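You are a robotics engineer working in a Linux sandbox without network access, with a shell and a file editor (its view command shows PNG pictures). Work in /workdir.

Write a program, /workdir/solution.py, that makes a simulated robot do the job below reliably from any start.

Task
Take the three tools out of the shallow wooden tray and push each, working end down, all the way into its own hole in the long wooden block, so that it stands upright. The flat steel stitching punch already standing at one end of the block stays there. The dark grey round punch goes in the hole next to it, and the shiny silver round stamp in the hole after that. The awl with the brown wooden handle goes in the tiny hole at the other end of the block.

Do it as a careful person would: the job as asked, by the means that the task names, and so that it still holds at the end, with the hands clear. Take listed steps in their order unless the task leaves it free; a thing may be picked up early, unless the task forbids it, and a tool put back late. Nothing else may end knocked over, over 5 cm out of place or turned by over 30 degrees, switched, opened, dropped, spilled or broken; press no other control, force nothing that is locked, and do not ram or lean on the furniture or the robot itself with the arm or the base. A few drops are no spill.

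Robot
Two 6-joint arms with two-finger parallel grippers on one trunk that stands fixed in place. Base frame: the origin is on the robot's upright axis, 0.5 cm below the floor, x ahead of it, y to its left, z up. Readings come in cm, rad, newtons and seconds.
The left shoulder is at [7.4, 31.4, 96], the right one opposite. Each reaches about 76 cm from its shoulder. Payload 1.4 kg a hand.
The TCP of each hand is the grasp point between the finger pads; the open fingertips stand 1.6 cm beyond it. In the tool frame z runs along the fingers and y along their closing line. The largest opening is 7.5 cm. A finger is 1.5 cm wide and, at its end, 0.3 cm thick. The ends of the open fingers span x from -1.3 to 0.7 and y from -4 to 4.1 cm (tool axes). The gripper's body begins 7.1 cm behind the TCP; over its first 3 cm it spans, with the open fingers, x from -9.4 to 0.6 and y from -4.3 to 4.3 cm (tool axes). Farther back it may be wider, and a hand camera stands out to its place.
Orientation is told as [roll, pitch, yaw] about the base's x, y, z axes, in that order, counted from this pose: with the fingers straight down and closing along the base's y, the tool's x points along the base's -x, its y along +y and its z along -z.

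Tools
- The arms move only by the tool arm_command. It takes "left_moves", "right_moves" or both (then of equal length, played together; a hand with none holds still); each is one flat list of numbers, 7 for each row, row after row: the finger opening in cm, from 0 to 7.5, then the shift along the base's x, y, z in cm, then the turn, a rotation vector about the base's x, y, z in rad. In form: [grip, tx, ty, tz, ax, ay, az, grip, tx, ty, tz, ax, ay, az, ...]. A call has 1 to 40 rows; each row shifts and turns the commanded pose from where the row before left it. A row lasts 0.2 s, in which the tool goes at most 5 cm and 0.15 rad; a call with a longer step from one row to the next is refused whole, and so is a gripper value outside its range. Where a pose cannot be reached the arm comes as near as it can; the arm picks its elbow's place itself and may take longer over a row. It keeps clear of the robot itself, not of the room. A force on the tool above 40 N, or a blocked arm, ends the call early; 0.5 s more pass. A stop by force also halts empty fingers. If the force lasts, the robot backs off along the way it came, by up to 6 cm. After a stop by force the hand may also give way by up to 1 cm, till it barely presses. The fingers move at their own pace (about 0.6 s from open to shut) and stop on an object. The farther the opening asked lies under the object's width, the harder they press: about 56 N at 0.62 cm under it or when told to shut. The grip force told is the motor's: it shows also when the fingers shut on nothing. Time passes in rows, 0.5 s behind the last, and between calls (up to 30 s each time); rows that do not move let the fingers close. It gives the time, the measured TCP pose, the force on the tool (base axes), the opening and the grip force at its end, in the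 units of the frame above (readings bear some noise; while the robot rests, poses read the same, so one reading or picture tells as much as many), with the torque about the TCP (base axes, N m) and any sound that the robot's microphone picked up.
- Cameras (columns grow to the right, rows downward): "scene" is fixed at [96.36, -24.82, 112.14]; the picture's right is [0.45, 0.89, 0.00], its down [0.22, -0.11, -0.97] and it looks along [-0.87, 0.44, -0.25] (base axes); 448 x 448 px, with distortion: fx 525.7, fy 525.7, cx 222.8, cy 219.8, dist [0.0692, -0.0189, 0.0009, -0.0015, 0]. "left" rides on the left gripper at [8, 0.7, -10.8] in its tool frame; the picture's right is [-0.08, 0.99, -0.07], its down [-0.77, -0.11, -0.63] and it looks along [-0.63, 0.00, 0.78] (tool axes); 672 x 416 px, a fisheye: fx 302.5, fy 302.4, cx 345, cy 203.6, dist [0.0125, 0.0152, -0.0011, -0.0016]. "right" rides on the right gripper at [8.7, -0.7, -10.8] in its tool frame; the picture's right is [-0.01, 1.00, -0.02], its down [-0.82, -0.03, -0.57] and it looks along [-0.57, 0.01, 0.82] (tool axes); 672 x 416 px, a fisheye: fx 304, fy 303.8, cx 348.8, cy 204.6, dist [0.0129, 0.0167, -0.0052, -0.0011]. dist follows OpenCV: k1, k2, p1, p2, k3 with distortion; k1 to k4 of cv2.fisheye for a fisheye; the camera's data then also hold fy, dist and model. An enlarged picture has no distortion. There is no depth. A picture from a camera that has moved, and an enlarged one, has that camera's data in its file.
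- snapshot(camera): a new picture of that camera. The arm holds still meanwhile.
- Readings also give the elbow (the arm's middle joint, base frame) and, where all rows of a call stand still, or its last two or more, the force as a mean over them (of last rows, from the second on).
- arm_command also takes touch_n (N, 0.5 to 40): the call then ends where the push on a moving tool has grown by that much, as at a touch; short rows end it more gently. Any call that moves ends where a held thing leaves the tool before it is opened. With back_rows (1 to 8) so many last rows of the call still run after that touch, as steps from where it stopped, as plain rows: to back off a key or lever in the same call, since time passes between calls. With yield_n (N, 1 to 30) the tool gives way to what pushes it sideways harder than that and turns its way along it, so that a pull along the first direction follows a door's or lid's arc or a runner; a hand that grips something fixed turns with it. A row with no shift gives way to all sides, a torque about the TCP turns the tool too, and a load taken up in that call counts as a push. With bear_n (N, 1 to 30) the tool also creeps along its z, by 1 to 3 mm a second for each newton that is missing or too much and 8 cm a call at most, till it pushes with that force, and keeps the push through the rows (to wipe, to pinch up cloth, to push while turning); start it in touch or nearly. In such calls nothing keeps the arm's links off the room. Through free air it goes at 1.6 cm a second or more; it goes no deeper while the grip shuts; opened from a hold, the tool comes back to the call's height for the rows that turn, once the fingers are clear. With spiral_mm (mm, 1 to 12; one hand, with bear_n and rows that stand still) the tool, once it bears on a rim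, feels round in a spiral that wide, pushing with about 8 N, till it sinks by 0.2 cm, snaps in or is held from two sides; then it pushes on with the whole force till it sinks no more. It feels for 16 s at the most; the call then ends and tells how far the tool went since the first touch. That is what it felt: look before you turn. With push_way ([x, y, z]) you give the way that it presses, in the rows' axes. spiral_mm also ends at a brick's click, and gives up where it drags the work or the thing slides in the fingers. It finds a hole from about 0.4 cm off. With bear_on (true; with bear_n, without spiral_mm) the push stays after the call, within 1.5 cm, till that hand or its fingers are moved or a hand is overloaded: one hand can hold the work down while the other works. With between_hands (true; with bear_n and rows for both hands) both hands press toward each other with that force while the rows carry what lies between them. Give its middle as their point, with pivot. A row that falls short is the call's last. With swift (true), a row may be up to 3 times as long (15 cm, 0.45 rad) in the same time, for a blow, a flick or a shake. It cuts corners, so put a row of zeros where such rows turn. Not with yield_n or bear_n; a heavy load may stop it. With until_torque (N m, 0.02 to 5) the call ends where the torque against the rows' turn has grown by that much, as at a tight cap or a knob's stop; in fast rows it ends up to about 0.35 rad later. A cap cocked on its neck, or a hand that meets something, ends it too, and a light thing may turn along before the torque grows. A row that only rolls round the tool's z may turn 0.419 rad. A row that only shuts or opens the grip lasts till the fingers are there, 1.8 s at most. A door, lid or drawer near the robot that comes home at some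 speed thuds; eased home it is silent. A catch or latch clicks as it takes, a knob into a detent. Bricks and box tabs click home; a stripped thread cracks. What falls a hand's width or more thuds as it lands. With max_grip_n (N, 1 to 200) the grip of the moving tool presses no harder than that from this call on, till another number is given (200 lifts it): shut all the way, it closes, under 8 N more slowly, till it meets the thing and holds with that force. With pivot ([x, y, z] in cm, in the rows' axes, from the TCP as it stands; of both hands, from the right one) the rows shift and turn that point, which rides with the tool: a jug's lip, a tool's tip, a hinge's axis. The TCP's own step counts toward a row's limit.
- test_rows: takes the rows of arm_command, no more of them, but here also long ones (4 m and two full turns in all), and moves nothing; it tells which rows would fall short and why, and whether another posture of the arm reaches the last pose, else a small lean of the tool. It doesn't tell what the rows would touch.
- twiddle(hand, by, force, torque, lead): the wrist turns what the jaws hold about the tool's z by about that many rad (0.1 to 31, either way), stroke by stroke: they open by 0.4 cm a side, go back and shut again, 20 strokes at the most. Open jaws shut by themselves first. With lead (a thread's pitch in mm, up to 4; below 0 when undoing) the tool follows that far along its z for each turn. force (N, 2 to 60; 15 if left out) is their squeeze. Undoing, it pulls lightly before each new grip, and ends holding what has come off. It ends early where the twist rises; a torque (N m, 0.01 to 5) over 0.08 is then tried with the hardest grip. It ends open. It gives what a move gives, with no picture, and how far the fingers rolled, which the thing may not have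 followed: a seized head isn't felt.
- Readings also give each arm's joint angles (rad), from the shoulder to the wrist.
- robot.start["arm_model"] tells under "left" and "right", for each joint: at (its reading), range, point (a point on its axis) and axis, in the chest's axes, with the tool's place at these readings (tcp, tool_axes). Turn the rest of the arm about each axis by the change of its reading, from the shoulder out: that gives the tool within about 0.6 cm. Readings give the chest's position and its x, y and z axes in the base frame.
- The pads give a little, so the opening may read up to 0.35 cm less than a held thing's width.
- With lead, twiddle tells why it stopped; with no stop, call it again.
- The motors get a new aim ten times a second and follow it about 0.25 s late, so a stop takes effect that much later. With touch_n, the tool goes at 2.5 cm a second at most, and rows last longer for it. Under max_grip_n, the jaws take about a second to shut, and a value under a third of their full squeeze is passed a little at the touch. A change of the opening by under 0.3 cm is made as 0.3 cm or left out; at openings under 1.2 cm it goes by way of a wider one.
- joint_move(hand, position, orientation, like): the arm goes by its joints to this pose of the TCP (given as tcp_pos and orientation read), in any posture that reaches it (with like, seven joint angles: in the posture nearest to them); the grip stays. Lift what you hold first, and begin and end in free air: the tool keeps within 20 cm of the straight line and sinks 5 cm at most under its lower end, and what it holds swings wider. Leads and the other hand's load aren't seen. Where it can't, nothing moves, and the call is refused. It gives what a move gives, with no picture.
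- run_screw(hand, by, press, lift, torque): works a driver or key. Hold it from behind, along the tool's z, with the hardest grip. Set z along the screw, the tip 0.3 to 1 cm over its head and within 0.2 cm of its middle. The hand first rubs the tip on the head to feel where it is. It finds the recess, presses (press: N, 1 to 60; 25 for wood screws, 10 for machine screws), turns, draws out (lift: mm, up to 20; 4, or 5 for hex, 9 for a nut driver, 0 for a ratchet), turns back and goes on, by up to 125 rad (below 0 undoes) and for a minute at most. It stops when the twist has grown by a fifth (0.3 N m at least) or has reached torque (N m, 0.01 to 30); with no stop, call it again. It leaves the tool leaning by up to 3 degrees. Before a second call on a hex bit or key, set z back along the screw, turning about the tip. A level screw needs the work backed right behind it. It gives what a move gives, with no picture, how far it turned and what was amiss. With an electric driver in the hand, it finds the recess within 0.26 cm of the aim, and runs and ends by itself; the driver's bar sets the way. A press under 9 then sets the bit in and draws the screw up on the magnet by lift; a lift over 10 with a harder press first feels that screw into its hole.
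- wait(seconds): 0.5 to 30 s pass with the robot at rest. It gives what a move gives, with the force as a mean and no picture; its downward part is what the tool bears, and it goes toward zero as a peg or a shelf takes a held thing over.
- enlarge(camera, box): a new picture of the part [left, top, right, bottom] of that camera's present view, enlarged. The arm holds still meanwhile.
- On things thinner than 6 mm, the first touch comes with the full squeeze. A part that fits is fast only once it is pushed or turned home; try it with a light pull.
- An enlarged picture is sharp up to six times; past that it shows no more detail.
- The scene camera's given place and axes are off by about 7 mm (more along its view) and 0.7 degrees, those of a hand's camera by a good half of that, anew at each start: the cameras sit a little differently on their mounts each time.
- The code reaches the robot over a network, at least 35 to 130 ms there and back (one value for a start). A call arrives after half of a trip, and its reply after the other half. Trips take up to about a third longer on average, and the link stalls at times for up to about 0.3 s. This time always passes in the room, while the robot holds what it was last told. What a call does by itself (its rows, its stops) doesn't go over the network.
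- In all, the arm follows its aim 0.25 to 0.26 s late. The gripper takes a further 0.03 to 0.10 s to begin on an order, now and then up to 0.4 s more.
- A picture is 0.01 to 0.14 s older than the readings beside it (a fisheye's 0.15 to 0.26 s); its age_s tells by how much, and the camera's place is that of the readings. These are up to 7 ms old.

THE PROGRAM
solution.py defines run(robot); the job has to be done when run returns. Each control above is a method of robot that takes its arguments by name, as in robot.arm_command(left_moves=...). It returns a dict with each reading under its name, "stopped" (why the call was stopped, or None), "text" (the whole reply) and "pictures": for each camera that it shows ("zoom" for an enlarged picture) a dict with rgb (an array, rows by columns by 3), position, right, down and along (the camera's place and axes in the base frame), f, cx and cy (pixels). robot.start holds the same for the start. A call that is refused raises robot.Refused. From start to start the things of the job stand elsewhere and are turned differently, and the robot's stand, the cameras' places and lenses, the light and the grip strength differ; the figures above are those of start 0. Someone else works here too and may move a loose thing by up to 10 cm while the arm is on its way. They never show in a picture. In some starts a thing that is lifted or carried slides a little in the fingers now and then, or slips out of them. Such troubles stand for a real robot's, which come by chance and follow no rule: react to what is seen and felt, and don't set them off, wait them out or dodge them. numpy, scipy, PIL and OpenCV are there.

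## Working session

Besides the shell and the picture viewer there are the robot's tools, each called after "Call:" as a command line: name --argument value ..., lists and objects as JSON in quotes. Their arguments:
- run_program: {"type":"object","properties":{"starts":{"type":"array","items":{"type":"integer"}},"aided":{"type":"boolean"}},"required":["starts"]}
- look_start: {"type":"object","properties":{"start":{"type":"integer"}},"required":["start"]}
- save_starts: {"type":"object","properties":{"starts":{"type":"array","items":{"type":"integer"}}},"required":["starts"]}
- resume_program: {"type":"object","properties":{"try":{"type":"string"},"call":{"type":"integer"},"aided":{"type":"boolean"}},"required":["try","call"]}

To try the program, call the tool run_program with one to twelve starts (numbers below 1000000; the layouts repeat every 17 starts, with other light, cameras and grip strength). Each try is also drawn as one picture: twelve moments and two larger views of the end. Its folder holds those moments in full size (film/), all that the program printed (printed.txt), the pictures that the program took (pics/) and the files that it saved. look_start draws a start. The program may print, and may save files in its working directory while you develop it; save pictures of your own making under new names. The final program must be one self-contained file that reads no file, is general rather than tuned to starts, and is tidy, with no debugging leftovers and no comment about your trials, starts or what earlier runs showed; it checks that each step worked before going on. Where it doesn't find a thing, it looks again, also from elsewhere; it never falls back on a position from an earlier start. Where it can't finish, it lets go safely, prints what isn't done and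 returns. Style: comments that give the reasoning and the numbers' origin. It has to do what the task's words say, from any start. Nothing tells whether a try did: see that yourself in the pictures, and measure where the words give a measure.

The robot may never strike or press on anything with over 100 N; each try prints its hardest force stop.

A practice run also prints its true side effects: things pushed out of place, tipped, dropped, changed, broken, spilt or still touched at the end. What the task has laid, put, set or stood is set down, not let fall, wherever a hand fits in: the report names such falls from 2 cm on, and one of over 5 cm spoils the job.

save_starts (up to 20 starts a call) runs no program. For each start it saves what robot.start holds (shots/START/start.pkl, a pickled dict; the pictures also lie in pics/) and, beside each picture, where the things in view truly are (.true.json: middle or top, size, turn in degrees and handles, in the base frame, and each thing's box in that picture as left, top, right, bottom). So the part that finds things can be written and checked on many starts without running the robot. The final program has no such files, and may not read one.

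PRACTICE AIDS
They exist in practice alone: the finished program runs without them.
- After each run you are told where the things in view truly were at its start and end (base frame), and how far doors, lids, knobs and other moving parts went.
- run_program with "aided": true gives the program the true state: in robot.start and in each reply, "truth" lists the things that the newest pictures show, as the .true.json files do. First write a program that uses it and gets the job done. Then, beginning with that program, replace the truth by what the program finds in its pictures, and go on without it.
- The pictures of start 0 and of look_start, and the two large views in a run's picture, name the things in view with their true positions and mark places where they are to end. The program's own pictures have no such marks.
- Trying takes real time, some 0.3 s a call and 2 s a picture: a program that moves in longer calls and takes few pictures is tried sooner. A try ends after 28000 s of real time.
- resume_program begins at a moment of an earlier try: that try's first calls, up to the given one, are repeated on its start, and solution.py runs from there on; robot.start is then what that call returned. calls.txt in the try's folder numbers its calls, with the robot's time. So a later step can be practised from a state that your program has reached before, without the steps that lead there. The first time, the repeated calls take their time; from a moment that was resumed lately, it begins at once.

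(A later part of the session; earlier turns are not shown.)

View /workdir/dev/m_scene.png

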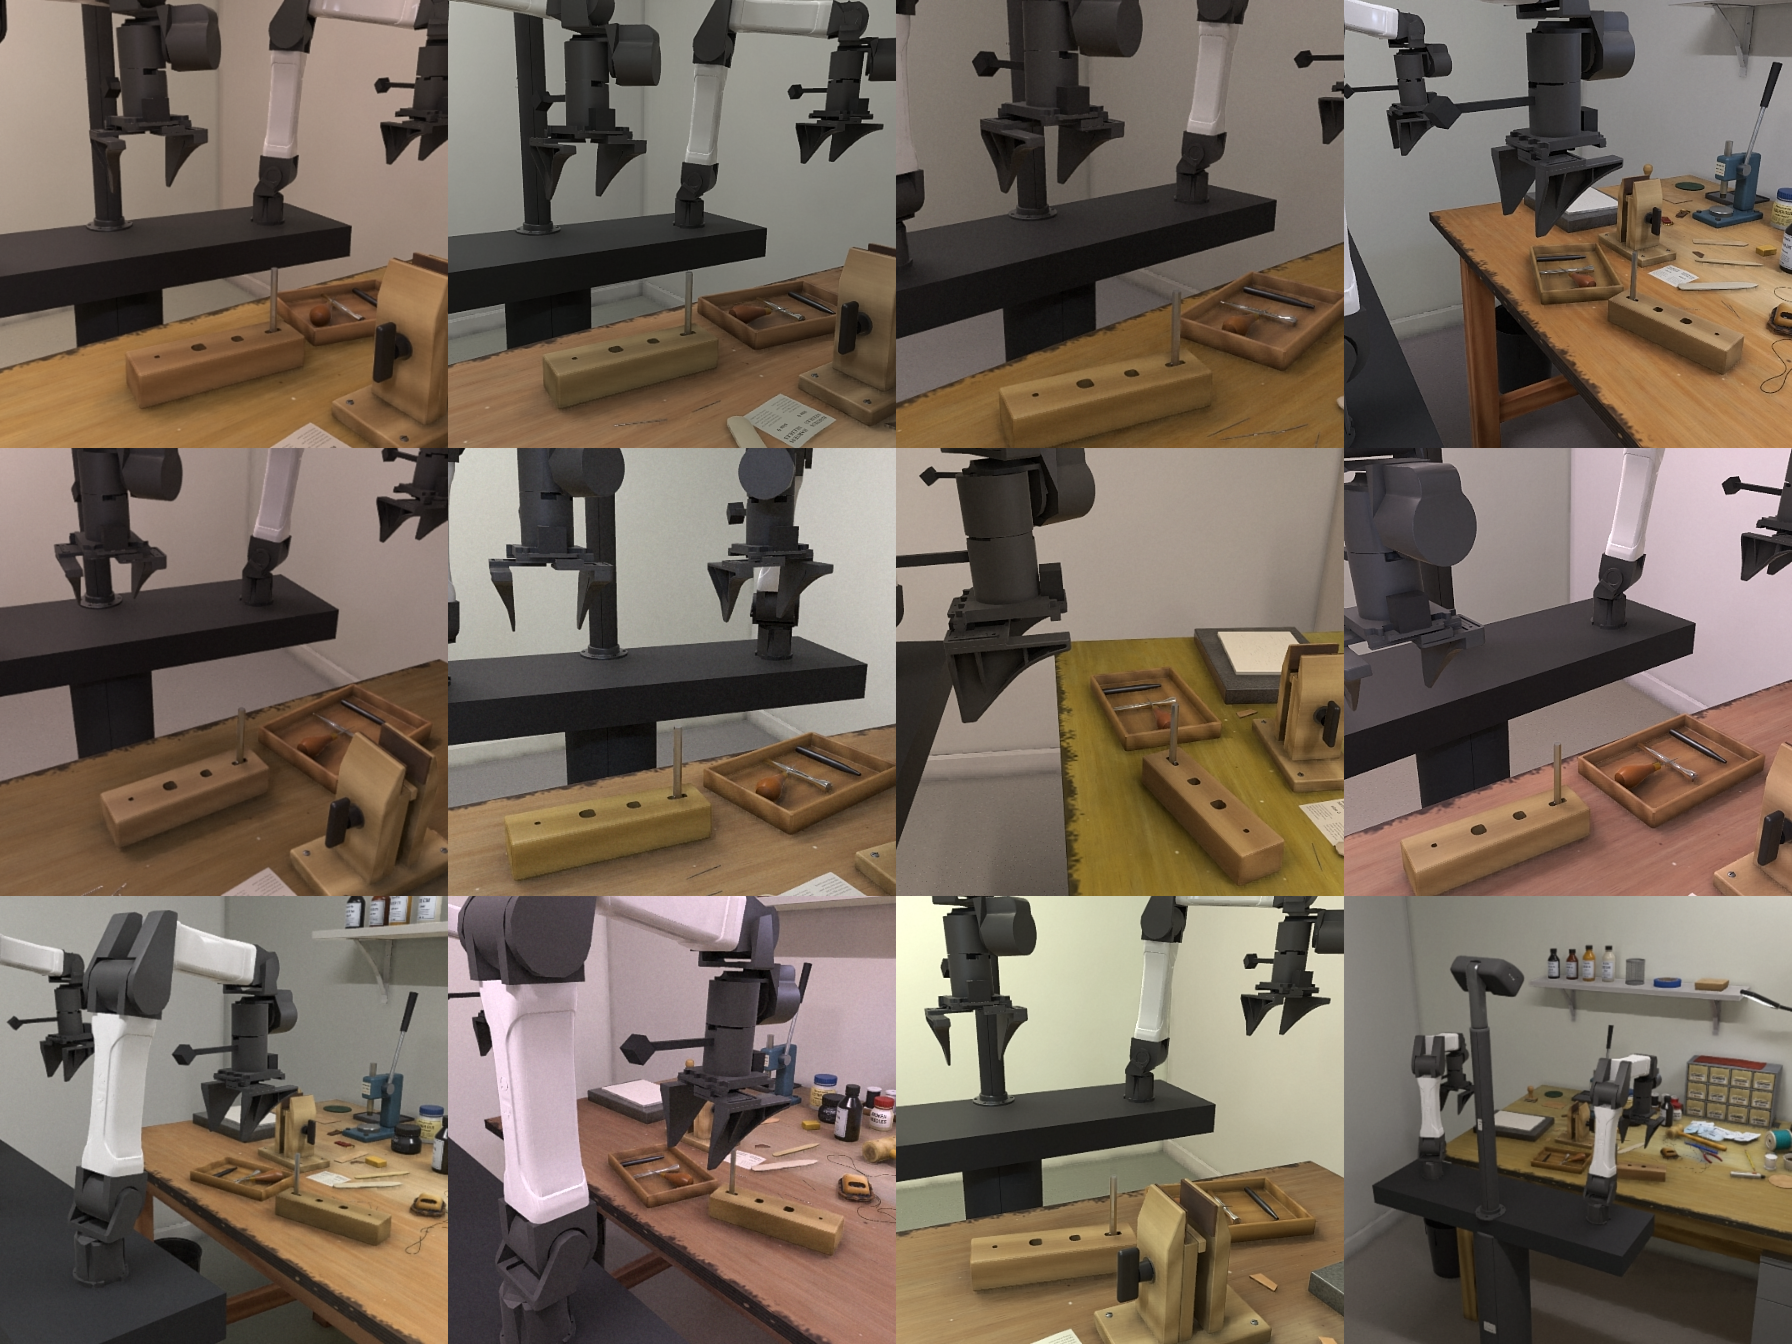

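View /workdir/dev/m_right.png

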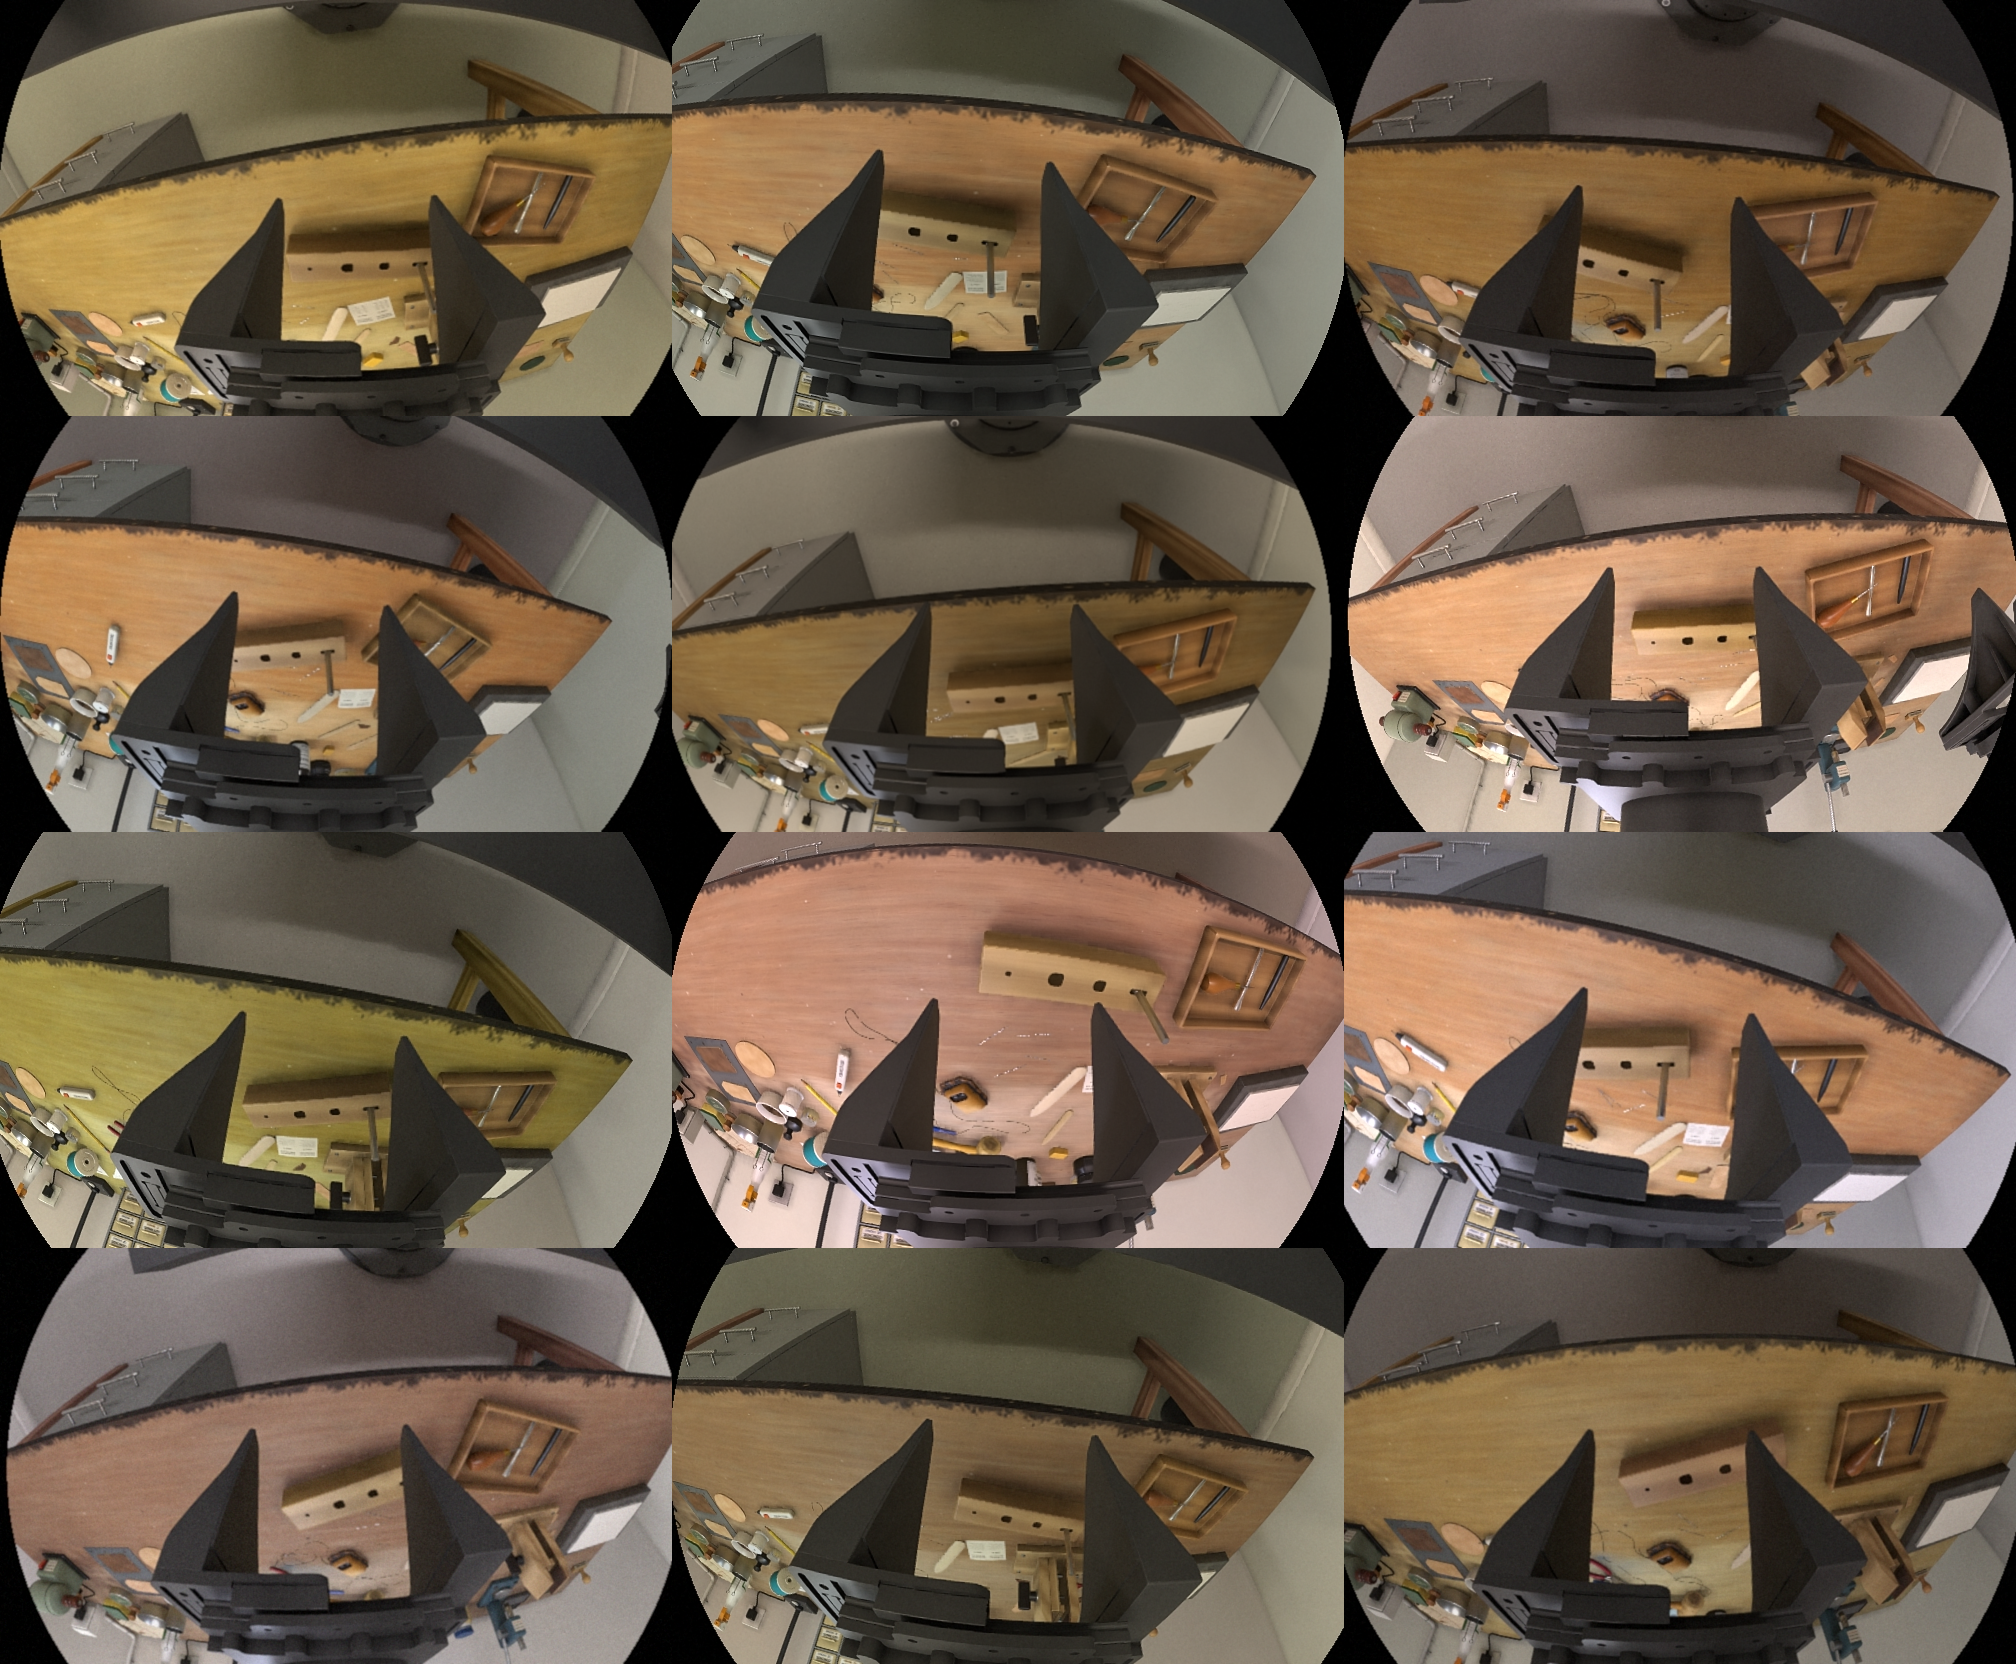

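```bash
cd /workdir && cat > solution.py <<'E'
import numpy as np, time, pickle
from scipy.spatial.transform import Rotation as Rot
R0=np.diag([-1.,1,-1])
def pose(r,h):
    return np.array(r[h+'_tcp_pos']), Rot.from_euler('xyz',r[h+'_orientation']).as_matrix()@R0
def run(robot):
    r=robot.start
    print([m for m in dir(robot)])
    T={t['name']:t for t in r['truth']} if isinstance(r['truth'],list) else r['truth']
    print(T)
    tray=np.array(T['finished work tray']['centre'])
    blk=np.array(T['tool block']['centre'])
    h='right'
    p,R=pose(r,h)
    def go(p1,R1,g=7.5,**kw):
        nonlocal p,R
        d=p1-p; w=Rot.from_matrix(R1@R.T).as_rotvec()
        n=int(max(np.linalg.norm(d)/3,np.linalg.norm(w)/0.1))+1
        rows=[g,*(d/n),*(w/n)]*n
        t=time.time()
        r=robot.arm_command(**{h+'_moves':[float(x) for x in rows]},**kw)
        p,R=p1,R1
        pm,Rm=pose(r,h)
        print('go',p1.round(2),'err',(pm-p1).round(2),np.degrees(Rot.from_matrix(Rm@R1.T).as_rotvec()).round(2),r[h+'_wrist_force'],r[h+'_joint angles'],r['time_s'],list(r['pictures']),round(time.time()-t,2))
        return r
    Rv=Rot.from_euler('y',0.3).as_matrix()@R0
    Rv=R0
    r=go(tray+[-2,0,12],Rv)
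    print(r['text'])
    print(r.keys())
    r=robot.snapshot(camera='right'); print(r['text']); print(r.keys())
    r=robot.enlarge(camera='right',box=[230,40,470,280]); print(r['text']); print({k:(v.shape if k=='rgb' else v) for k,v in r['pictures']['zoom'].items()}); print(r.get('truth'))
    r=go(tray+[3,0,6],Rv)
    r=robot.snapshot(camera='right')
    r=robot.enlarge(camera='right',box=[230,0,470,240])
    r=robot.enlarge(camera='scene',box=[280,250,440,380])
    r=go(tray+[3,0,6],Rv)
    r=go(tray+[3,0,6.3],Rv)
    r=go(tray+[3,0,6.6],Rv)
    r=go(tray+[3,0.3,6.6],Rv)
    r=go(tray+[3,0.6,6.6],Rv)
    r=go(tray+[3.3,0.6,6.6],Rv)
    r=go(tray+[3.6,0.6,6.6],Rv,g=0)
    r=robot.snapshot(camera='right')
    r=go(tray+[0,0,18],Rv)
    r=go(blk+[0,-3,18],Rv)
    r=go(blk+[3,-3,8],Rv)
    r=robot.snapshot(camera='right')
    r=robot.enlarge(camera='right',box=[200,0,560,300])
    r=robot.snapshot(camera='scene')
E
```

```text
(no output)
```

Call:
run_program --starts '[2]' --aided true

```text
start 2: the program ran to its end; ended at 15 s after 21 calls; force stops 0; side effects: tool block is still touched; picture: runs/002_start2/film.png
truly, at the start (base frame, cm): round hole punch middle [42.2, 10.5, 82.0], turned -77.0 degrees; round hole punch hole top [49.2, -21.6, 81.7], turned -105.0 degrees; star stamp middle [43.5, 4.5, 82.0], turned -77.0 degrees; star stamp hole top [48.0, -26.2, 81.7], turned -105.0 degrees; scratch awl middle [45.3, 1.0, 82.7], turned -179.0 degrees; awl hole top [46.7, -30.9, 81.7], turned -105.0 degrees; stitching punch middle [50.5, -17.0, 87.2], turned -115.0 degrees; tool block middle [48.6, -23.9, 82.9], turned -105.0 degrees; finished work tray middle [44.7, 4.6, 82.2], turned -77.0 degrees; spare harness needle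 middle [57.2, -16.4, 80.9], turned -95.0 degrees; spare harness needle middle [59.1, -15.9, 80.9], turned -115.0 degrees; broken needle point middle [60.9, -12.1, 80.9], turned -105.0 degrees; punching pad middle [66.4, 43.7, 84.5], turned -91.0 degrees; granite slab middle [66.4, 43.7, 82.5], turned -88.0 degrees; waxed thread middle [63.1, -27.9, 81.0]; spare harness needle middle [64.0, -12.8, 80.9], turned -64.0 degrees
truly, at the end (base frame, cm): round hole punch middle [42.2, 10.5, 82.0], turned -77.0 degrees; round hole punch hole top [49.2, -21.6, 81.7], turned -105.0 degrees; star stamp middle [43.5, 4.5, 82.0], turned -77.0 degrees; star stamp hole top [48.0, -26.2, 81.7], turned -105.0 degrees; scratch awl middle [45.3, 1.0, 82.7], turned -179.0 degrees; awl hole top [46.7, -30.9, 81.7], turned -105.0 degrees; stitching punch middle [50.5, -17.0, 87.2], turned -115.0 degrees; tool block middle [48.6, -23.9, 82.9], turned -105.0 degrees; waxed thread middle [63.1, -27.9, 81.0]; spare harness needle middle [57.2, -16.4, 80.9], turned -95.0 degrees; spare harness needle middle [59.1, -15.9, 80.9], turned -115.0 degrees; thread burner middle [62.8, -52.3, 81.7], turned -101.0 degrees; thread tail middle [69.1, -25.3, 80.9]; harness needle middle [70.6, -28.4, 80.9], turned -42.0 degrees; thread burner button middle [62.6, -53.6, 82.6], slid to -0.0 (shut 0.0, open 0.2); leather key fob holder middle [68.9, -21.4, 82.0], turned -146.0 degrees
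truly, parts that move: clamp screw turns from 0 (shut) to 720 (open) degrees: 0 at the start, 0 to 0 on the way, 0 at the end; car key fob lock button slides from 0 (shut) to 1 (open) mm: -0 at the start, -0 to -0 on the way, -0 at the end; pliers handle turns from 11 (shut) to 0 (open) degrees: 11 at the start, 11 to 11 on the way, 11 at the end; thread burner button slides from 0 (shut) to 2 (open) mm: -0 at the start, -0 to -0 on the way, -0 at the end
_z': [80.9, 81.0]}, {'name': 'spare harness needle', 'centre': [59.1, -15.9, 80.9], 'size': [5.5, 0.1, 0.1], 'yaw': -115.0, 'tilt': 0, 'foot_top_z': [80.9, 81.0]}, {'name': 'clamp screw', 'centre': [64.6, 8.7, 89.4], 'handles': [[64.6, 8.2, 89.4]], 'moves': 'turns', 'axis': [-0.02, 1.0, 0.0], 'pivot': [64.6, 10.4, 89.4], 'now': 0.0, 'shut_open': [0.0, 720.0]}, {'name': 'opened needle packet', 'centre': [63.8, 0.9, 81.0], 'corners': [[67.6, -2.1, 80.9], [66.5, 5.0, 80.9], [59.9, 3.9, 80.9], [61.1, -3.2, 80.9]], 'top_z': 81.1, 'own_corners': [[59.9, 3.9, 80.9], [61.1, -3.2, 80.9], [67.6, -2.1, 80.9], [66.5, 5.0, 80.9]], 'lies_open': 1.0}, {'name': 'spare harness needle', 'centre': [64.0, -12.8, 80.9], 'size': [5.5, 0.1, 0.1], 'yaw': -64.0, 'tilt': 0, 'foot_top_z': [80.9, 81.0]}, {'name': 'bone folder', 'centre': [68.0, -6.7, 81.2], 'size': [15.0, 2.3, 0.6], 'yaw': -23.0, 'tilt': 0, 'foot_top_z': [80.8, 81.5]}]
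go [47.7  4.6 88.2] err [-5.15 -7.42  2.53] [ 0.8  -0.52  0.  ] [-12.7, -7.4, -2.8] [0.583, 0.976, 0.0, 0.677, 1.473, 1.564, 0.585] 3.3 [] 0.89
go [47.7  4.6 88.2] err [-5.1  -7.37  2.56] [ 0.92 -0.69  0.01] [-6.5, -3.4, -1.1] [0.583, 0.976, 0.0, 0.674, 1.473, 1.564, 0.585] 4.4 [] 0.56
go [47.7  4.6 88.5] err [-5.02 -7.31  2.41] [ 0.92 -0.69  0.01] [-6.8, -4.7, -1.8] [0.585, 0.99, 0.0, 0.642, 1.491, 1.564, 0.585] 5.2 [] 0.55
go [47.7  4.6 88.8] err [-5.06 -7.3   2.22] [ 0.92 -0.63  0.01] [-5.9, -3.0, -2.0] [0.585, 0.988, 0.0, 0.641, 1.496, 1.564, 0.585] 5.9 [] 0.79
go [47.7  4.9 88.8] err [-4.59 -7.16  2.4 ] [ 1.72 -1.77  0.14] [-5.0, -2.6, -1.4] [0.586, 1.0, 0.0, 0.607, 1.492, 1.564, 0.585] 6.7 [] 0.6
go [47.7  5.2 88.8] err [-4.27 -7.06  2.24] [ 2.06 -2.41  0.04] [-10.6, -7.8, -3.6] [0.59, 1.018, 0.0, 0.581, 1.489, 1.564, 0.588] 7.7 [] 0.73
go [48.   5.2 88.8] err [-4.15 -6.93  2.19] [ 2.52 -2.98 -0.05] [-7.4, -5.7, -2.5] [0.586, 1.028, 0.0, 0.56, 1.485, 1.564, 0.588] 8.5 [] 0.58
go [48.3  5.2 88.8] err [-4.86 -7.2   1.58] [ 1.49 -1.72  0.02] [1.5, -0.3, -0.8] [0.588, 1.033, 0.0, 0.579, 1.491, 1.566, 0.588] 9.3 [] 0.6
go [ 44.7   4.6 100.2] err [-1.53 -6.79 -9.44] [ 1.32 -1.61 -0.1 ] [1.4, 0.0, -1.4] [0.588, 1.016, 0.0, 0.599, 1.494, 1.567, 0.59] 10.6 [] 0.88
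go [ 48.6 -26.9 100.9] err [-2.19 -7.29 -8.36] [ 0.17 -1.2  -0.23] [-2.7, 0.1, 0.4] [-0.094, 0.714, 0.0, 1.066, 1.339, 1.566, -0.093] 13.4 [] 2.32
go [ 51.6 -26.9  90.9] err [-2.92 -7.34 -4.82] [ 0.63 -0.8   0.18] [-10.1, -0.5, 10.7] [-0.094, 0.855, 0.0, 1.08, 1.192, 1.559, -0.096] 14.8 [] 1.28
```

```bash
cd /workdir && ls runs runs/002_start2 runs/002_start2/pics; cut -c1-600 runs/002_start2/printed.txt | head -60; cat runs/002_start2/calls.txt | cut -c1-200
```

```text
runs:
002_start2

runs/002_start2:
calls.txt
film
film.png
pics
printed.txt
solution.py

runs/002_start2/pics:
000_left.json
000_left.png
000_right.json
000_right.png
000_scene.json
000_scene.png
002_right.json
002_right.png
003_zoom.json
003_zoom.png
005_right.json
005_right.png
006_zoom.json
006_zoom.png
007_zoom.json
007_zoom.png
016_right.json
016_right.png
021_right.json
021_right.png
022_zoom.json
022_zoom.png
023_scene.json
023_scene.png
['Refused', '__class__', '__copy__', '__deepcopy__', '__delattr__', '__dict__', '__dir__', '__doc__', '__eq__', '__firstlineno__', '__format__', '__ge__', '__getattr__', '__getattribute__', '__getstate__', '__gt__', '__hash__', '__init__', '__init_subclass__', '__le__', '__lt__', '__module__', '__ne__', '__new__', '__reduce__', '__reduce_ex__', '__repr__', '__setattr__', '__sizeof__', '__static_attributes__', '__str__', '__subclasshook__', '__weakref__', '_answer', '_n', 'start']
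{'round hole punch': {'name': 'round hole punch', 'centre': [42.2, 10.5, 82.0], 'size': [1.0, 1.0, 10.0], 'yaw': -77.0, 'tilt': 90, 'foot_top_z': [81.5, 82.5]}, 'round hole punch hole': {'name': 'round hole punch hole', 'top': [49.2, -21.6, 81.7], 'size': [1.3, 1.3], 'yaw': -105.0}, 'star stamp': {'name': 'star stamp', 'centre': [43.5, 4.5, 82.0], 'size': [1.2, 1.2, 10.5], 'yaw': -77.0, 'tilt': 91, 'foot_top_z': [81.3, 82.7]}, 'star stamp hole': {'name': 'star stamp hole', 'top': [48.0, -26.2, 81.7], 'size': [1.5, 1.5], 'yaw': -105.0}, 'scratch awl': {'name': 'scratch awl', 'centre': [45.3, 1.
go [42.7  4.6 94.2] err [-4.83 -7.51  2.27] [ 1.2  -0.57 -0.11] [-9.1, -8.7, -4.0] [0.637, 0.756, 0.0, 0.843, 1.522, 1.56, 0.639] 2.0 [] 1.51
time_s: 2.0
left_tcp_pos: [29.6, 41.26, 100.59]
left_orientation: [0.01, 0.0, 0.004]
left_wrist_force: [-0.3, -0.1, 0.0]
left_wrist_torque: [0.0, -0.01, 0.03]
left_finger_gap: 7.5
left_grip_force: 0.1
left_joint angles: [-0.377, 0.113, 0.0, 1.604, 1.421, 1.581, -0.374]
left_elbow: [10.6, 31.82, 122.2]
right_tcp_pos: [37.87, -2.91, 96.47]
right_orientation: [0.021, -0.01, -0.002]
right_wrist_force: [-9.1, -8.7, -4.0]
right_wrist_torque: [0.12, -0.07, 0.04]
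right_finger_gap: 7.5
right_grip_force: 0.1
right_joint angles: [0.637, 0.756, 0.0, 0.843, 1.522, 1.56, 0.639]
right_elbow: [22.21, -18.1, 115.2]
right hand out of reach, approached as far as the arm can: row 7 (row 7: joint 4 at its end (1 is at the shoulder); short by 0.8 cm and 0.0 rad)
right joints allow a turn about the tool's z of: [1.396, 0.0]
chest position: [0.01, 0.03, 96.01]
chest axes: [[1.0, 0.0, 0.0], [0.0, 1.0, 0.0], [0.0, 0.0, 1.0]]
dict_keys(['stopped', 'text', 'time_s', 'left_tcp_pos', 'left_orientation', 'left_wrist_force', 'left_wrist_torque', 'left_finger_gap', 'left_grip_force', 'left_joint angles', 'left_elbow', 'right_tcp_pos', 'right_orientation', 'right_wrist_force', 'right_wrist_torque', 'right_finger_gap', 'right_grip_force', 'right_joint angles', 'right_elbow', 'right hand out of reach, approached as far as the arm can', "right joints allow a turn about the tool's z of", 'chest position', 'chest axes', 'truth', 'pictures'])
taken
dict_keys(['stopped', 'text', 'taken', 'truth', 'pictures'])
2.33 times; it has an f, cx and cy of its own
{'position': array([ 29.21,  -3.75, 107.2 ]), 'right': array([-0.1215,  0.9894,  0.0788]), 'down': array([0.7986, 0.0502, 0.5996]), 'along': array([ 0.5894,  0.1358, -0.7964]), 'f': 681.5, 'cx': 279.6, 'cy': 478.5, 'age_s': 0.205, 'rgb': (672, 672, 3)}
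[{'name': 'round hole punch', 'centre': [42.2, 10.5, 82.0], 'size': [1.0, 1.0, 10.0], 'yaw': -77.0, 'tilt': 90, 'foot_top_z': [81.5, 82.5]}, {'name': 'round hole punch hole', 'top': [49.2, -21.6, 81.7], 'size': [1.3, 1.3], 'yaw': -105.0}, {'name': 'star stamp', 'centre': [43.5, 4.5, 82.0], 'size': [1.2, 1.2, 10.5], 'yaw': -77.0, 'tilt': 91, 'foot_top_z': [81.3, 82.7]}, {'name': 'star stamp hole', 'top': [48.0, -26.2, 81.7], 'size': [1.5, 1.5], 'yaw': -105.0}, {'name': 'scratch awl', 'centre': [45.3, 1.0, 82.7], 'size': [2.9, 2.9, 11.5], 'yaw': -179.0, 'tilt': 87, 'foot_top_z': [80.6, 84.8]}, {
go [47.7  4.6 88.2] err [-5.15 -7.42  2.53] [ 0.8  -0.52  0.  ] [-12.7, -7.4, -2.8] [0.583, 0.976, 0.0, 0.677, 1.473, 1.564, 0.585] 3.3 [] 0.89
go [47.7  4.6 88.2] err [-5.1  -7.37  2.56] [ 0.92 -0.69  0.01] [-6.5, -3.4, -1.1] [0.583, 0.976, 0.0, 0.674, 1.473, 1.564, 0.585] 4.4 [] 0.56
go [47.7  4.6 88.5] err [-5.02 -7.31  2.41] [ 0.92 -0.69  0.01] [-6.8, -4.7, -1.8] [0.585, 0.99, 0.0, 0.642, 1.491, 1.564, 0.585] 5.2 [] 0.55
go [47.7  4.6 88.8] err [-5.06 -7.3   2.22] [ 0.92 -0.63  0.01] [-5.9, -3.0, -2.0] [0.585, 0.988, 0.0, 0.641, 1.496, 1.564, 0.585] 5.9 [] 0.79
go [47.7  4.9 88.8] err [-4.59 -7.16  2.4 ] [ 1.72 -1.77  0.14] [-5.0, -2.6, -1.4] [0.586, 1.0, 0.0, 0.607, 1.492, 1.564, 0.585] 6.7 [] 0.6
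go [47.7  5.2 88.8] err [-4.27 -7.06  2.24] [ 2.06 -2.41  0.04] [-10.6, -7.8, -3.6] [0.59, 1.018, 0.0, 0.581, 1.489, 1.564, 0.588] 7.7 [] 0.73
go [48.   5.2 88.8] err [-4.15 -6.93  2.19] [ 2.52 -2.98 -0.05] [-7.4, -5.7, -2.5] [0.586, 1.028, 0.0, 0.56, 1.485, 1.564, 0.588] 8.5 [] 0.58
go [48.3  5.2 88.8] err [-4.86 -7.2   1.58] [ 1.49 -1.72  0.02] [1.5, -0.3, -0.8] [0.588, 1.033, 0.0, 0.579, 1.491, 1.566, 0.588] 9.3 [] 0.6
go [ 44.7   4.6 100.2] err [-1.53 -6.79 -9.44] [ 1.32 -1.61 -0.1 ] [1.4, 0.0, -1.4] [0.588, 1.016, 0.0, 0.599, 1.494, 1.567, 0.59] 10.6 [] 0.88
go [ 48.6 -26.9 100.9] err [-2.19 -7.29 -8.36] [ 0.17 -1.2  -0.23] [-2.7, 0.1, 0.4] [-0.094, 0.714, 0.0, 1.066, 1.339, 1.566, -0.093] 13.4 [] 2.32
go [ 51.6 -26.9  90.9] err [-2.92 -7.34 -4.82] [ 0.63 -0.8   0.18] [-10.1, -0.5, 10.7] [-0.094, 0.855, 0.0, 1.08, 1.192, 1.559, -0.096] 14.8 [] 1.28
1 2.0 s arm_command
2 2.0 s snapshot
3 2.1 s enlarge
4 3.3 s arm_command
5 3.4 s snapshot
6 3.5 s enlarge
7 3.6 s enlarge
8 4.4 s arm_command
9 5.2 s arm_command
10 5.9 s arm_command
11 6.7 s arm_command
12 7.7 s arm_command
13 8.5 s arm_command
14 9.3 s arm_command
15 9.3 s snapshot
16 10.6 s arm_command
17 13.4 s arm_command
18 14.8 s arm_command
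19 14.9 s snapshot
20 15.0 s enlarge
21 15.1 s snapshot
```

View /workdir/runs/002_start2/film.png

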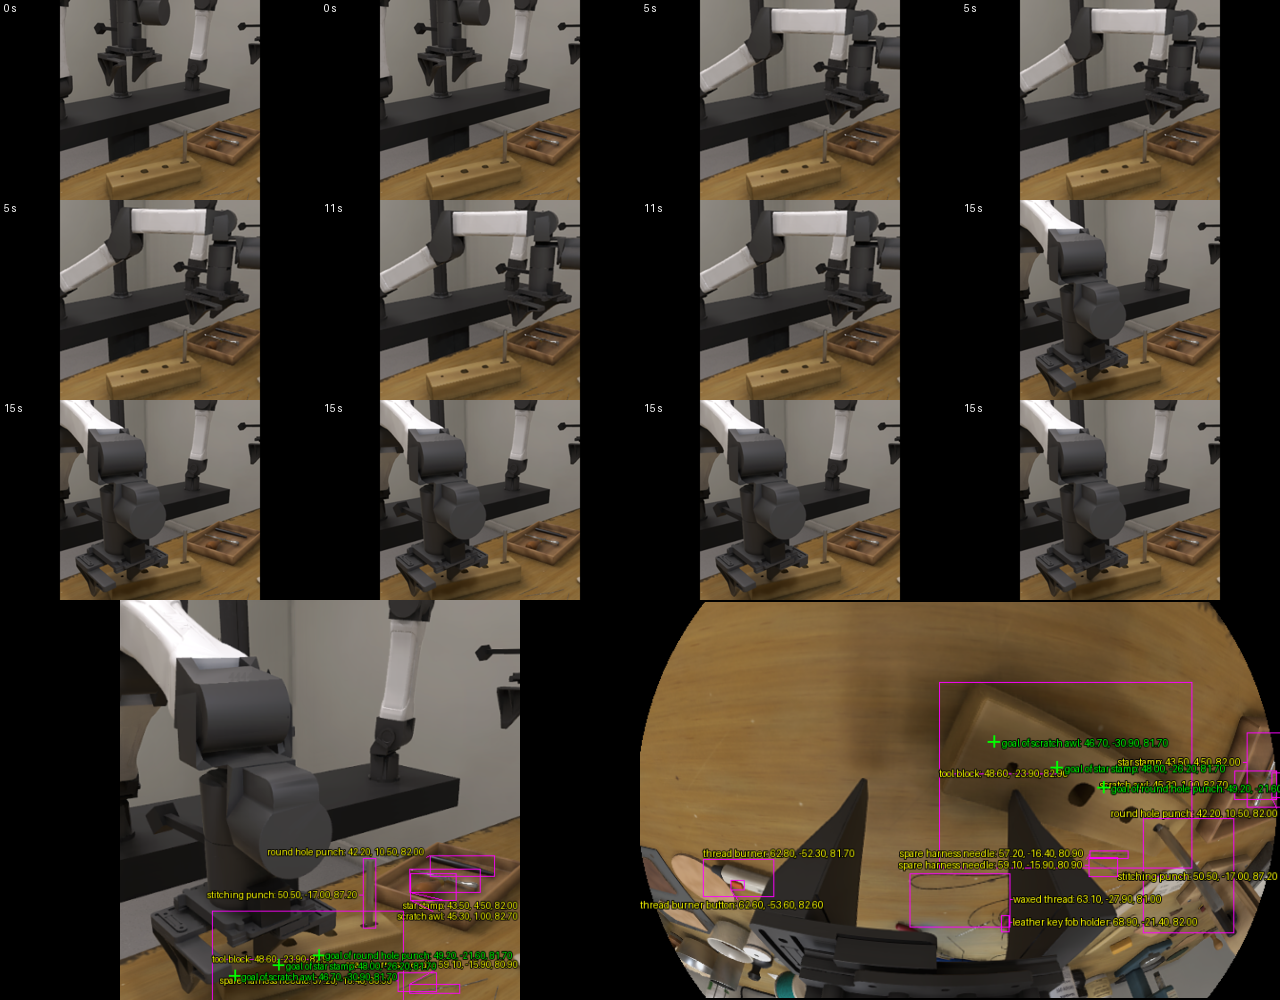

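```bash
cd /workdir && cat > dev/mont.py <<'E'
import sys
from PIL import Image, ImageDraw
# usage: mont.py out cols width files...
out,cols,w=sys.argv[1],int(sys.argv[2]),int(sys.argv[3]); fs=sys.argv[4:]
ims=[Image.open(f).convert('RGB') for f in fs]
ims=[im.resize((w,int(im.height*w/im.width)),Image.LANCZOS) if im.width!=w else im for im in ims]
rows=[ims[i:i+cols] for i in range(0,len(ims),cols)]
H=sum(max(i.height for i in r) for r in rows)
M=Image.new('RGB',(w*min(cols,len(ims)),H)); y=0;k=0
for r in rows:
    for j,im in enumerate(r):
        M.paste(im,(j*w,y)); ImageDraw.Draw(M).text((j*w+2,y+2),fs[k].replace('runs/','').replace('pics/','').replace('.png','')[-34:],fill=(0,255,255)); k+=1
    y+=max(i.height for i in r)
M.save(out)
E
python3 dev/mont.py dev/m.png 2 672 runs/002_start2/pics/{007_zoom,022_zoom,016_right,005_right}.png
```

```text
(no output)
```

View /workdir/dev/m.png

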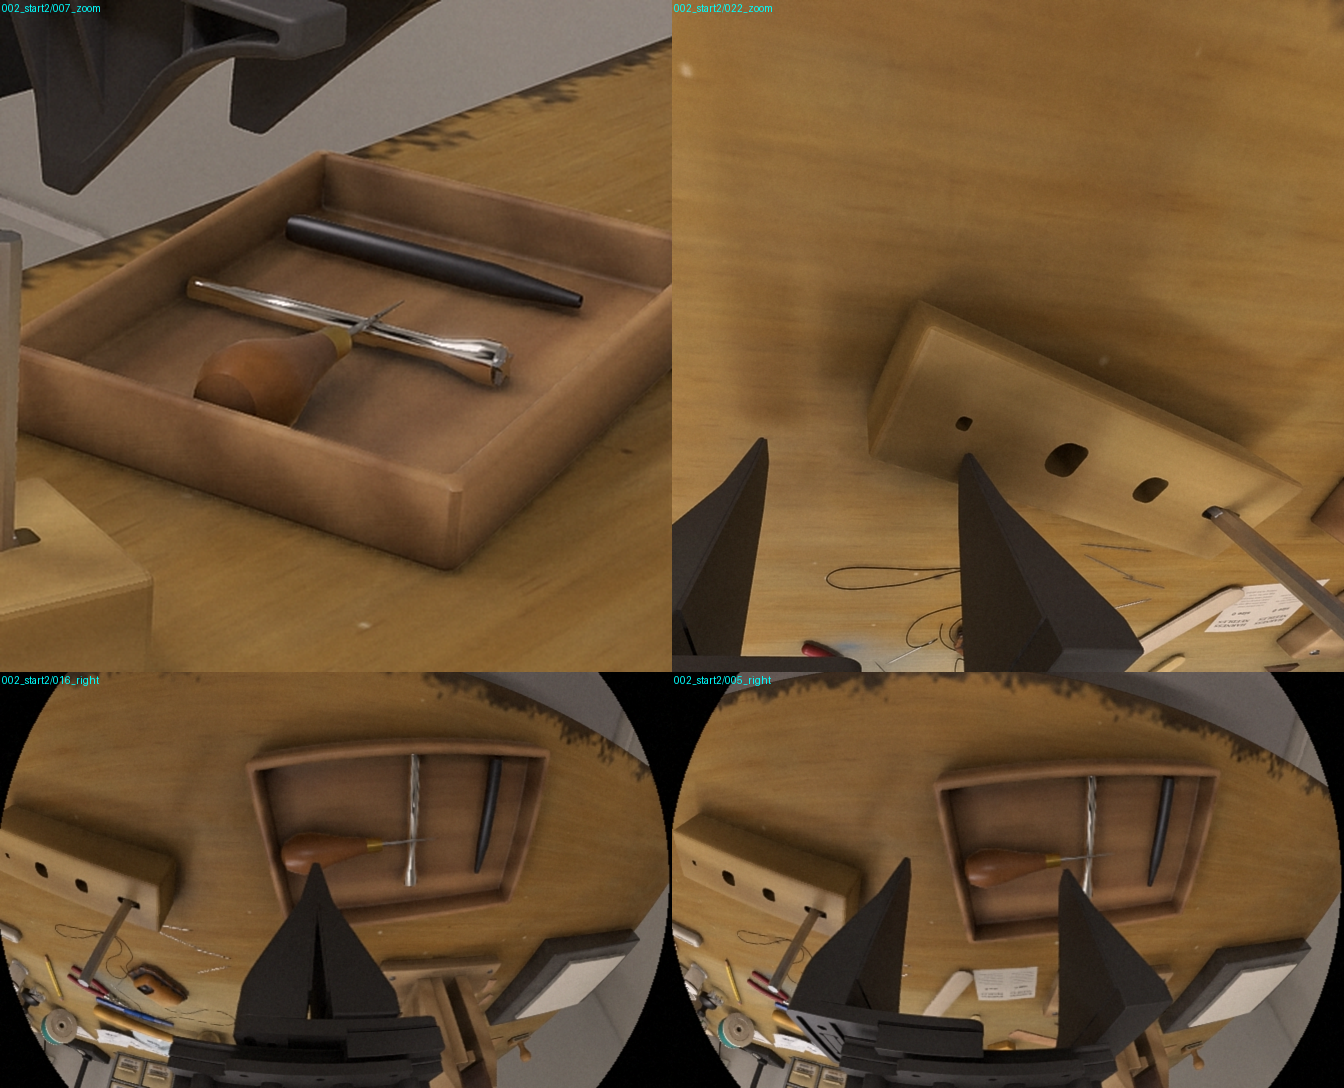

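```bash
cd /workdir && cat > dev/kin0.py <<'E'
import numpy as np, pickle
from scipy.spatial.transform import Rotation as Rot
for s in [0,3,5]:
  d=pickle.load(open(f'shots/{s}/start.pkl','rb'))
  for h in ['left','right']:
    m=d['arm_model'][h]; P=np.array(m['point']);A=np.array(m['axis']);q=np.array(m['at'])
    R=np.array(m['tool_axes']).T; tcp=np.array(m['tcp'])
    W=P[5]+A[5]*((P[6]-P[5])@A[5])
    up=P[3]-P[1]; fo=P[4]-P[3]
    print(h,np.hypot(*(P[1]-P[0])[:2]).round(3),np.linalg.norm(up).round(3),np.linalg.norm(fo).round(3),(np.arccos(fo[2]/np.linalg.norm(fo))-q[1]-q[3]).round(4),np.linalg.norm(W-P[4]).round(3),(R.T@(tcp-W)).round(3))
    p=d['pictures'][h]
    Rr=Rot.from_euler('xyz',d[h+'_orientation']).as_matrix()@np.diag([-1.,1,-1])
    print(np.abs(Rr-R).max(), np.abs(Rr-R.T).max())
for s in range(17):
  d=pickle.load(open(f'shots/{s}/start.pkl','rb'))
  o=''
  for h in ['left','right']:
    p=d['pictures'][h]
    Rr=Rot.from_euler('xyz',d[h+'_orientation']).as_matrix()@np.diag([-1.,1,-1])
    o+=f"{(Rr.T@(p['position']-d[h+'_tcp_pos'])).round(1)} {(Rr.T@p['along']).round(2)} {p['f']} {p['cx']} {p['cy']} | "
  print(s,o)
E
python3 dev/kin0.py
```

```text
left 2.002 26.398 25.219 -0.2404 7.4 [4.3980e+00 6.0000e-03 1.6629e+01]
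0.0011999813333658667 0.0038478373896863763
right 2.001 26.393 25.234 -0.2403 7.402 [4.3970e+00 9.0000e-03 1.6623e+01]
0.0009019936650070178 0.003101993665007018
left 1.999 26.396 25.227 -0.24 7.393 [4.3980e+00 3.0000e-03 1.6628e+01]
0.000609561237664924 0.004139831360342967
right 1.996 26.397 25.223 -0.2403 7.402 [ 4.405e+00 -7.000e-03  1.663e+01]
0.0010000233332966672 0.0010000233332966672
left 2.005 26.398 25.225 -0.2403 7.404 [ 4.4000e+00 -8.0000e-03  1.6631e+01]
0.0010000208333072911 0.011005946653893345
right 2.0 26.403 25.221 -0.2401 7.4 [4.3960e+00 1.0000e-03 1.6625e+01]
0.0006208731315065527 0.007420873131506552
0 [  8.1   0.7 -10.7] [-0.63  0.    0.78] 302.5 345.0 203.6 | [  8.7  -0.7 -11. ] [-0.57  0.01  0.82] 304.0 348.8 204.6 | 
1 [  7.6   1.2 -10.2] [-0.66 -0.09  0.75] 289.2 350.2 210.0 | [  8.7  -0.2 -10.7] [-0.66  0.12  0.74] 313.8 319.6 207.1 | 
2 [  8.6   0.5 -10.6] [-0.55 -0.04  0.83] 305.8 355.8 216.1 | [  8.6  -0.7 -10.9] [-0.58  0.12  0.81] 292.8 332.3 206.5 | 
3 [  8.    0.3 -10.3] [-0.59 -0.11  0.8 ] 307.9 328.6 199.8 | [  8.5  -1.  -11. ] [-0.6   0.12  0.79] 282.3 335.9 207.6 | 
4 [  7.8   0.1 -10.4] [-0.66 -0.06  0.75] 294.3 330.8 218.7 | [  7.8  -1.  -10.8] [-0.62  0.02  0.79] 287.1 322.7 219.4 | 
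5 [  8.4   0.6 -10.7] [-0.62 -0.06  0.79] 288.9 336.1 202.2 | [  8.   -0.8 -11. ] [-0.65  0.04  0.76] 280.5 339.7 200.4 | 
6 [  8.4   0.3 -10.7] [-0.66 -0.09  0.75] 292.8 351.1 201.6 | [  8.1  -1.1 -11.1] [-0.55  0.11  0.83] 311.4 332.2 201.7 | 
7 [  7.8   1.  -10.4] [-0.66 -0.03  0.75] 304.4 320.6 210.9 | [  8.5  -1.  -10.9] [-0.64  0.03  0.77] 307.0 335.9 206.1 | 
8 [  8.5   0.6 -10.3] [-0.59 -0.02  0.81] 315.0 342.0 214.8 | [  7.9  -0.8 -10.9] [-0.64  0.07  0.77] 309.7 323.3 210.0 | 
9 [  8.3   1.  -10.5] [-0.59 -0.08  0.81] 296.7 329.0 210.2 | [  8.4  -0.2 -10.9] [-0.67  0.05  0.74] 286.8 345.3 220.5 | 
10 [  8.4   0.4 -10.5] [-0.62 -0.06  0.78] 284.7 346.9 207.9 | [  8.1  -0.2 -10.9] [-0.59  0.07  0.81] 303.7 356.2 206.1 | 
11 [  8.7   1.3 -10.7] [-0.58 -0.01  0.81] 313.6 347.1 204.5 | [  8.2  -0.6 -11. ] [-0.59  0.05  0.8 ] 297.7 330.7 200.9 | 
12 [  8.1   1.4 -10.3] [-0.55 -0.02  0.83] 292.5 335.3 210.6 | [  8.1  -0.4 -10.8] [-0.65  0.05  0.76] 280.3 343.0 208.7 | 
13 [  8.4   0.5 -10.5] [-0.6  -0.12  0.79] 305.8 336.4 195.5 | [  8.4  -0.8 -10.7] [-0.57  0.12  0.82] 301.2 339.1 204.2 | 
14 [  7.9   1.1 -10.5] [-0.55 -0.11  0.83] 283.9 344.4 213.7 | [  7.9  -1.3 -10.8] [-0.65  0.09  0.75] 302.5 323.6 203.6 | 
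15 [  7.9   0.9 -10.5] [-0.58 -0.08  0.81] 311.1 331.7 214.6 | [  8.4  -0.5 -10.8] [-0.63  0.02  0.78] 307.3 331.1 215.9 | 
16 [  8.1   1.3 -10.7] [-0.67 -0.07  0.74] 286.3 341.2 199.9 | [  8.5  -1.3 -10.5] [-0.6   0.09  0.79] 285.9 344.2 210.9 | 
```

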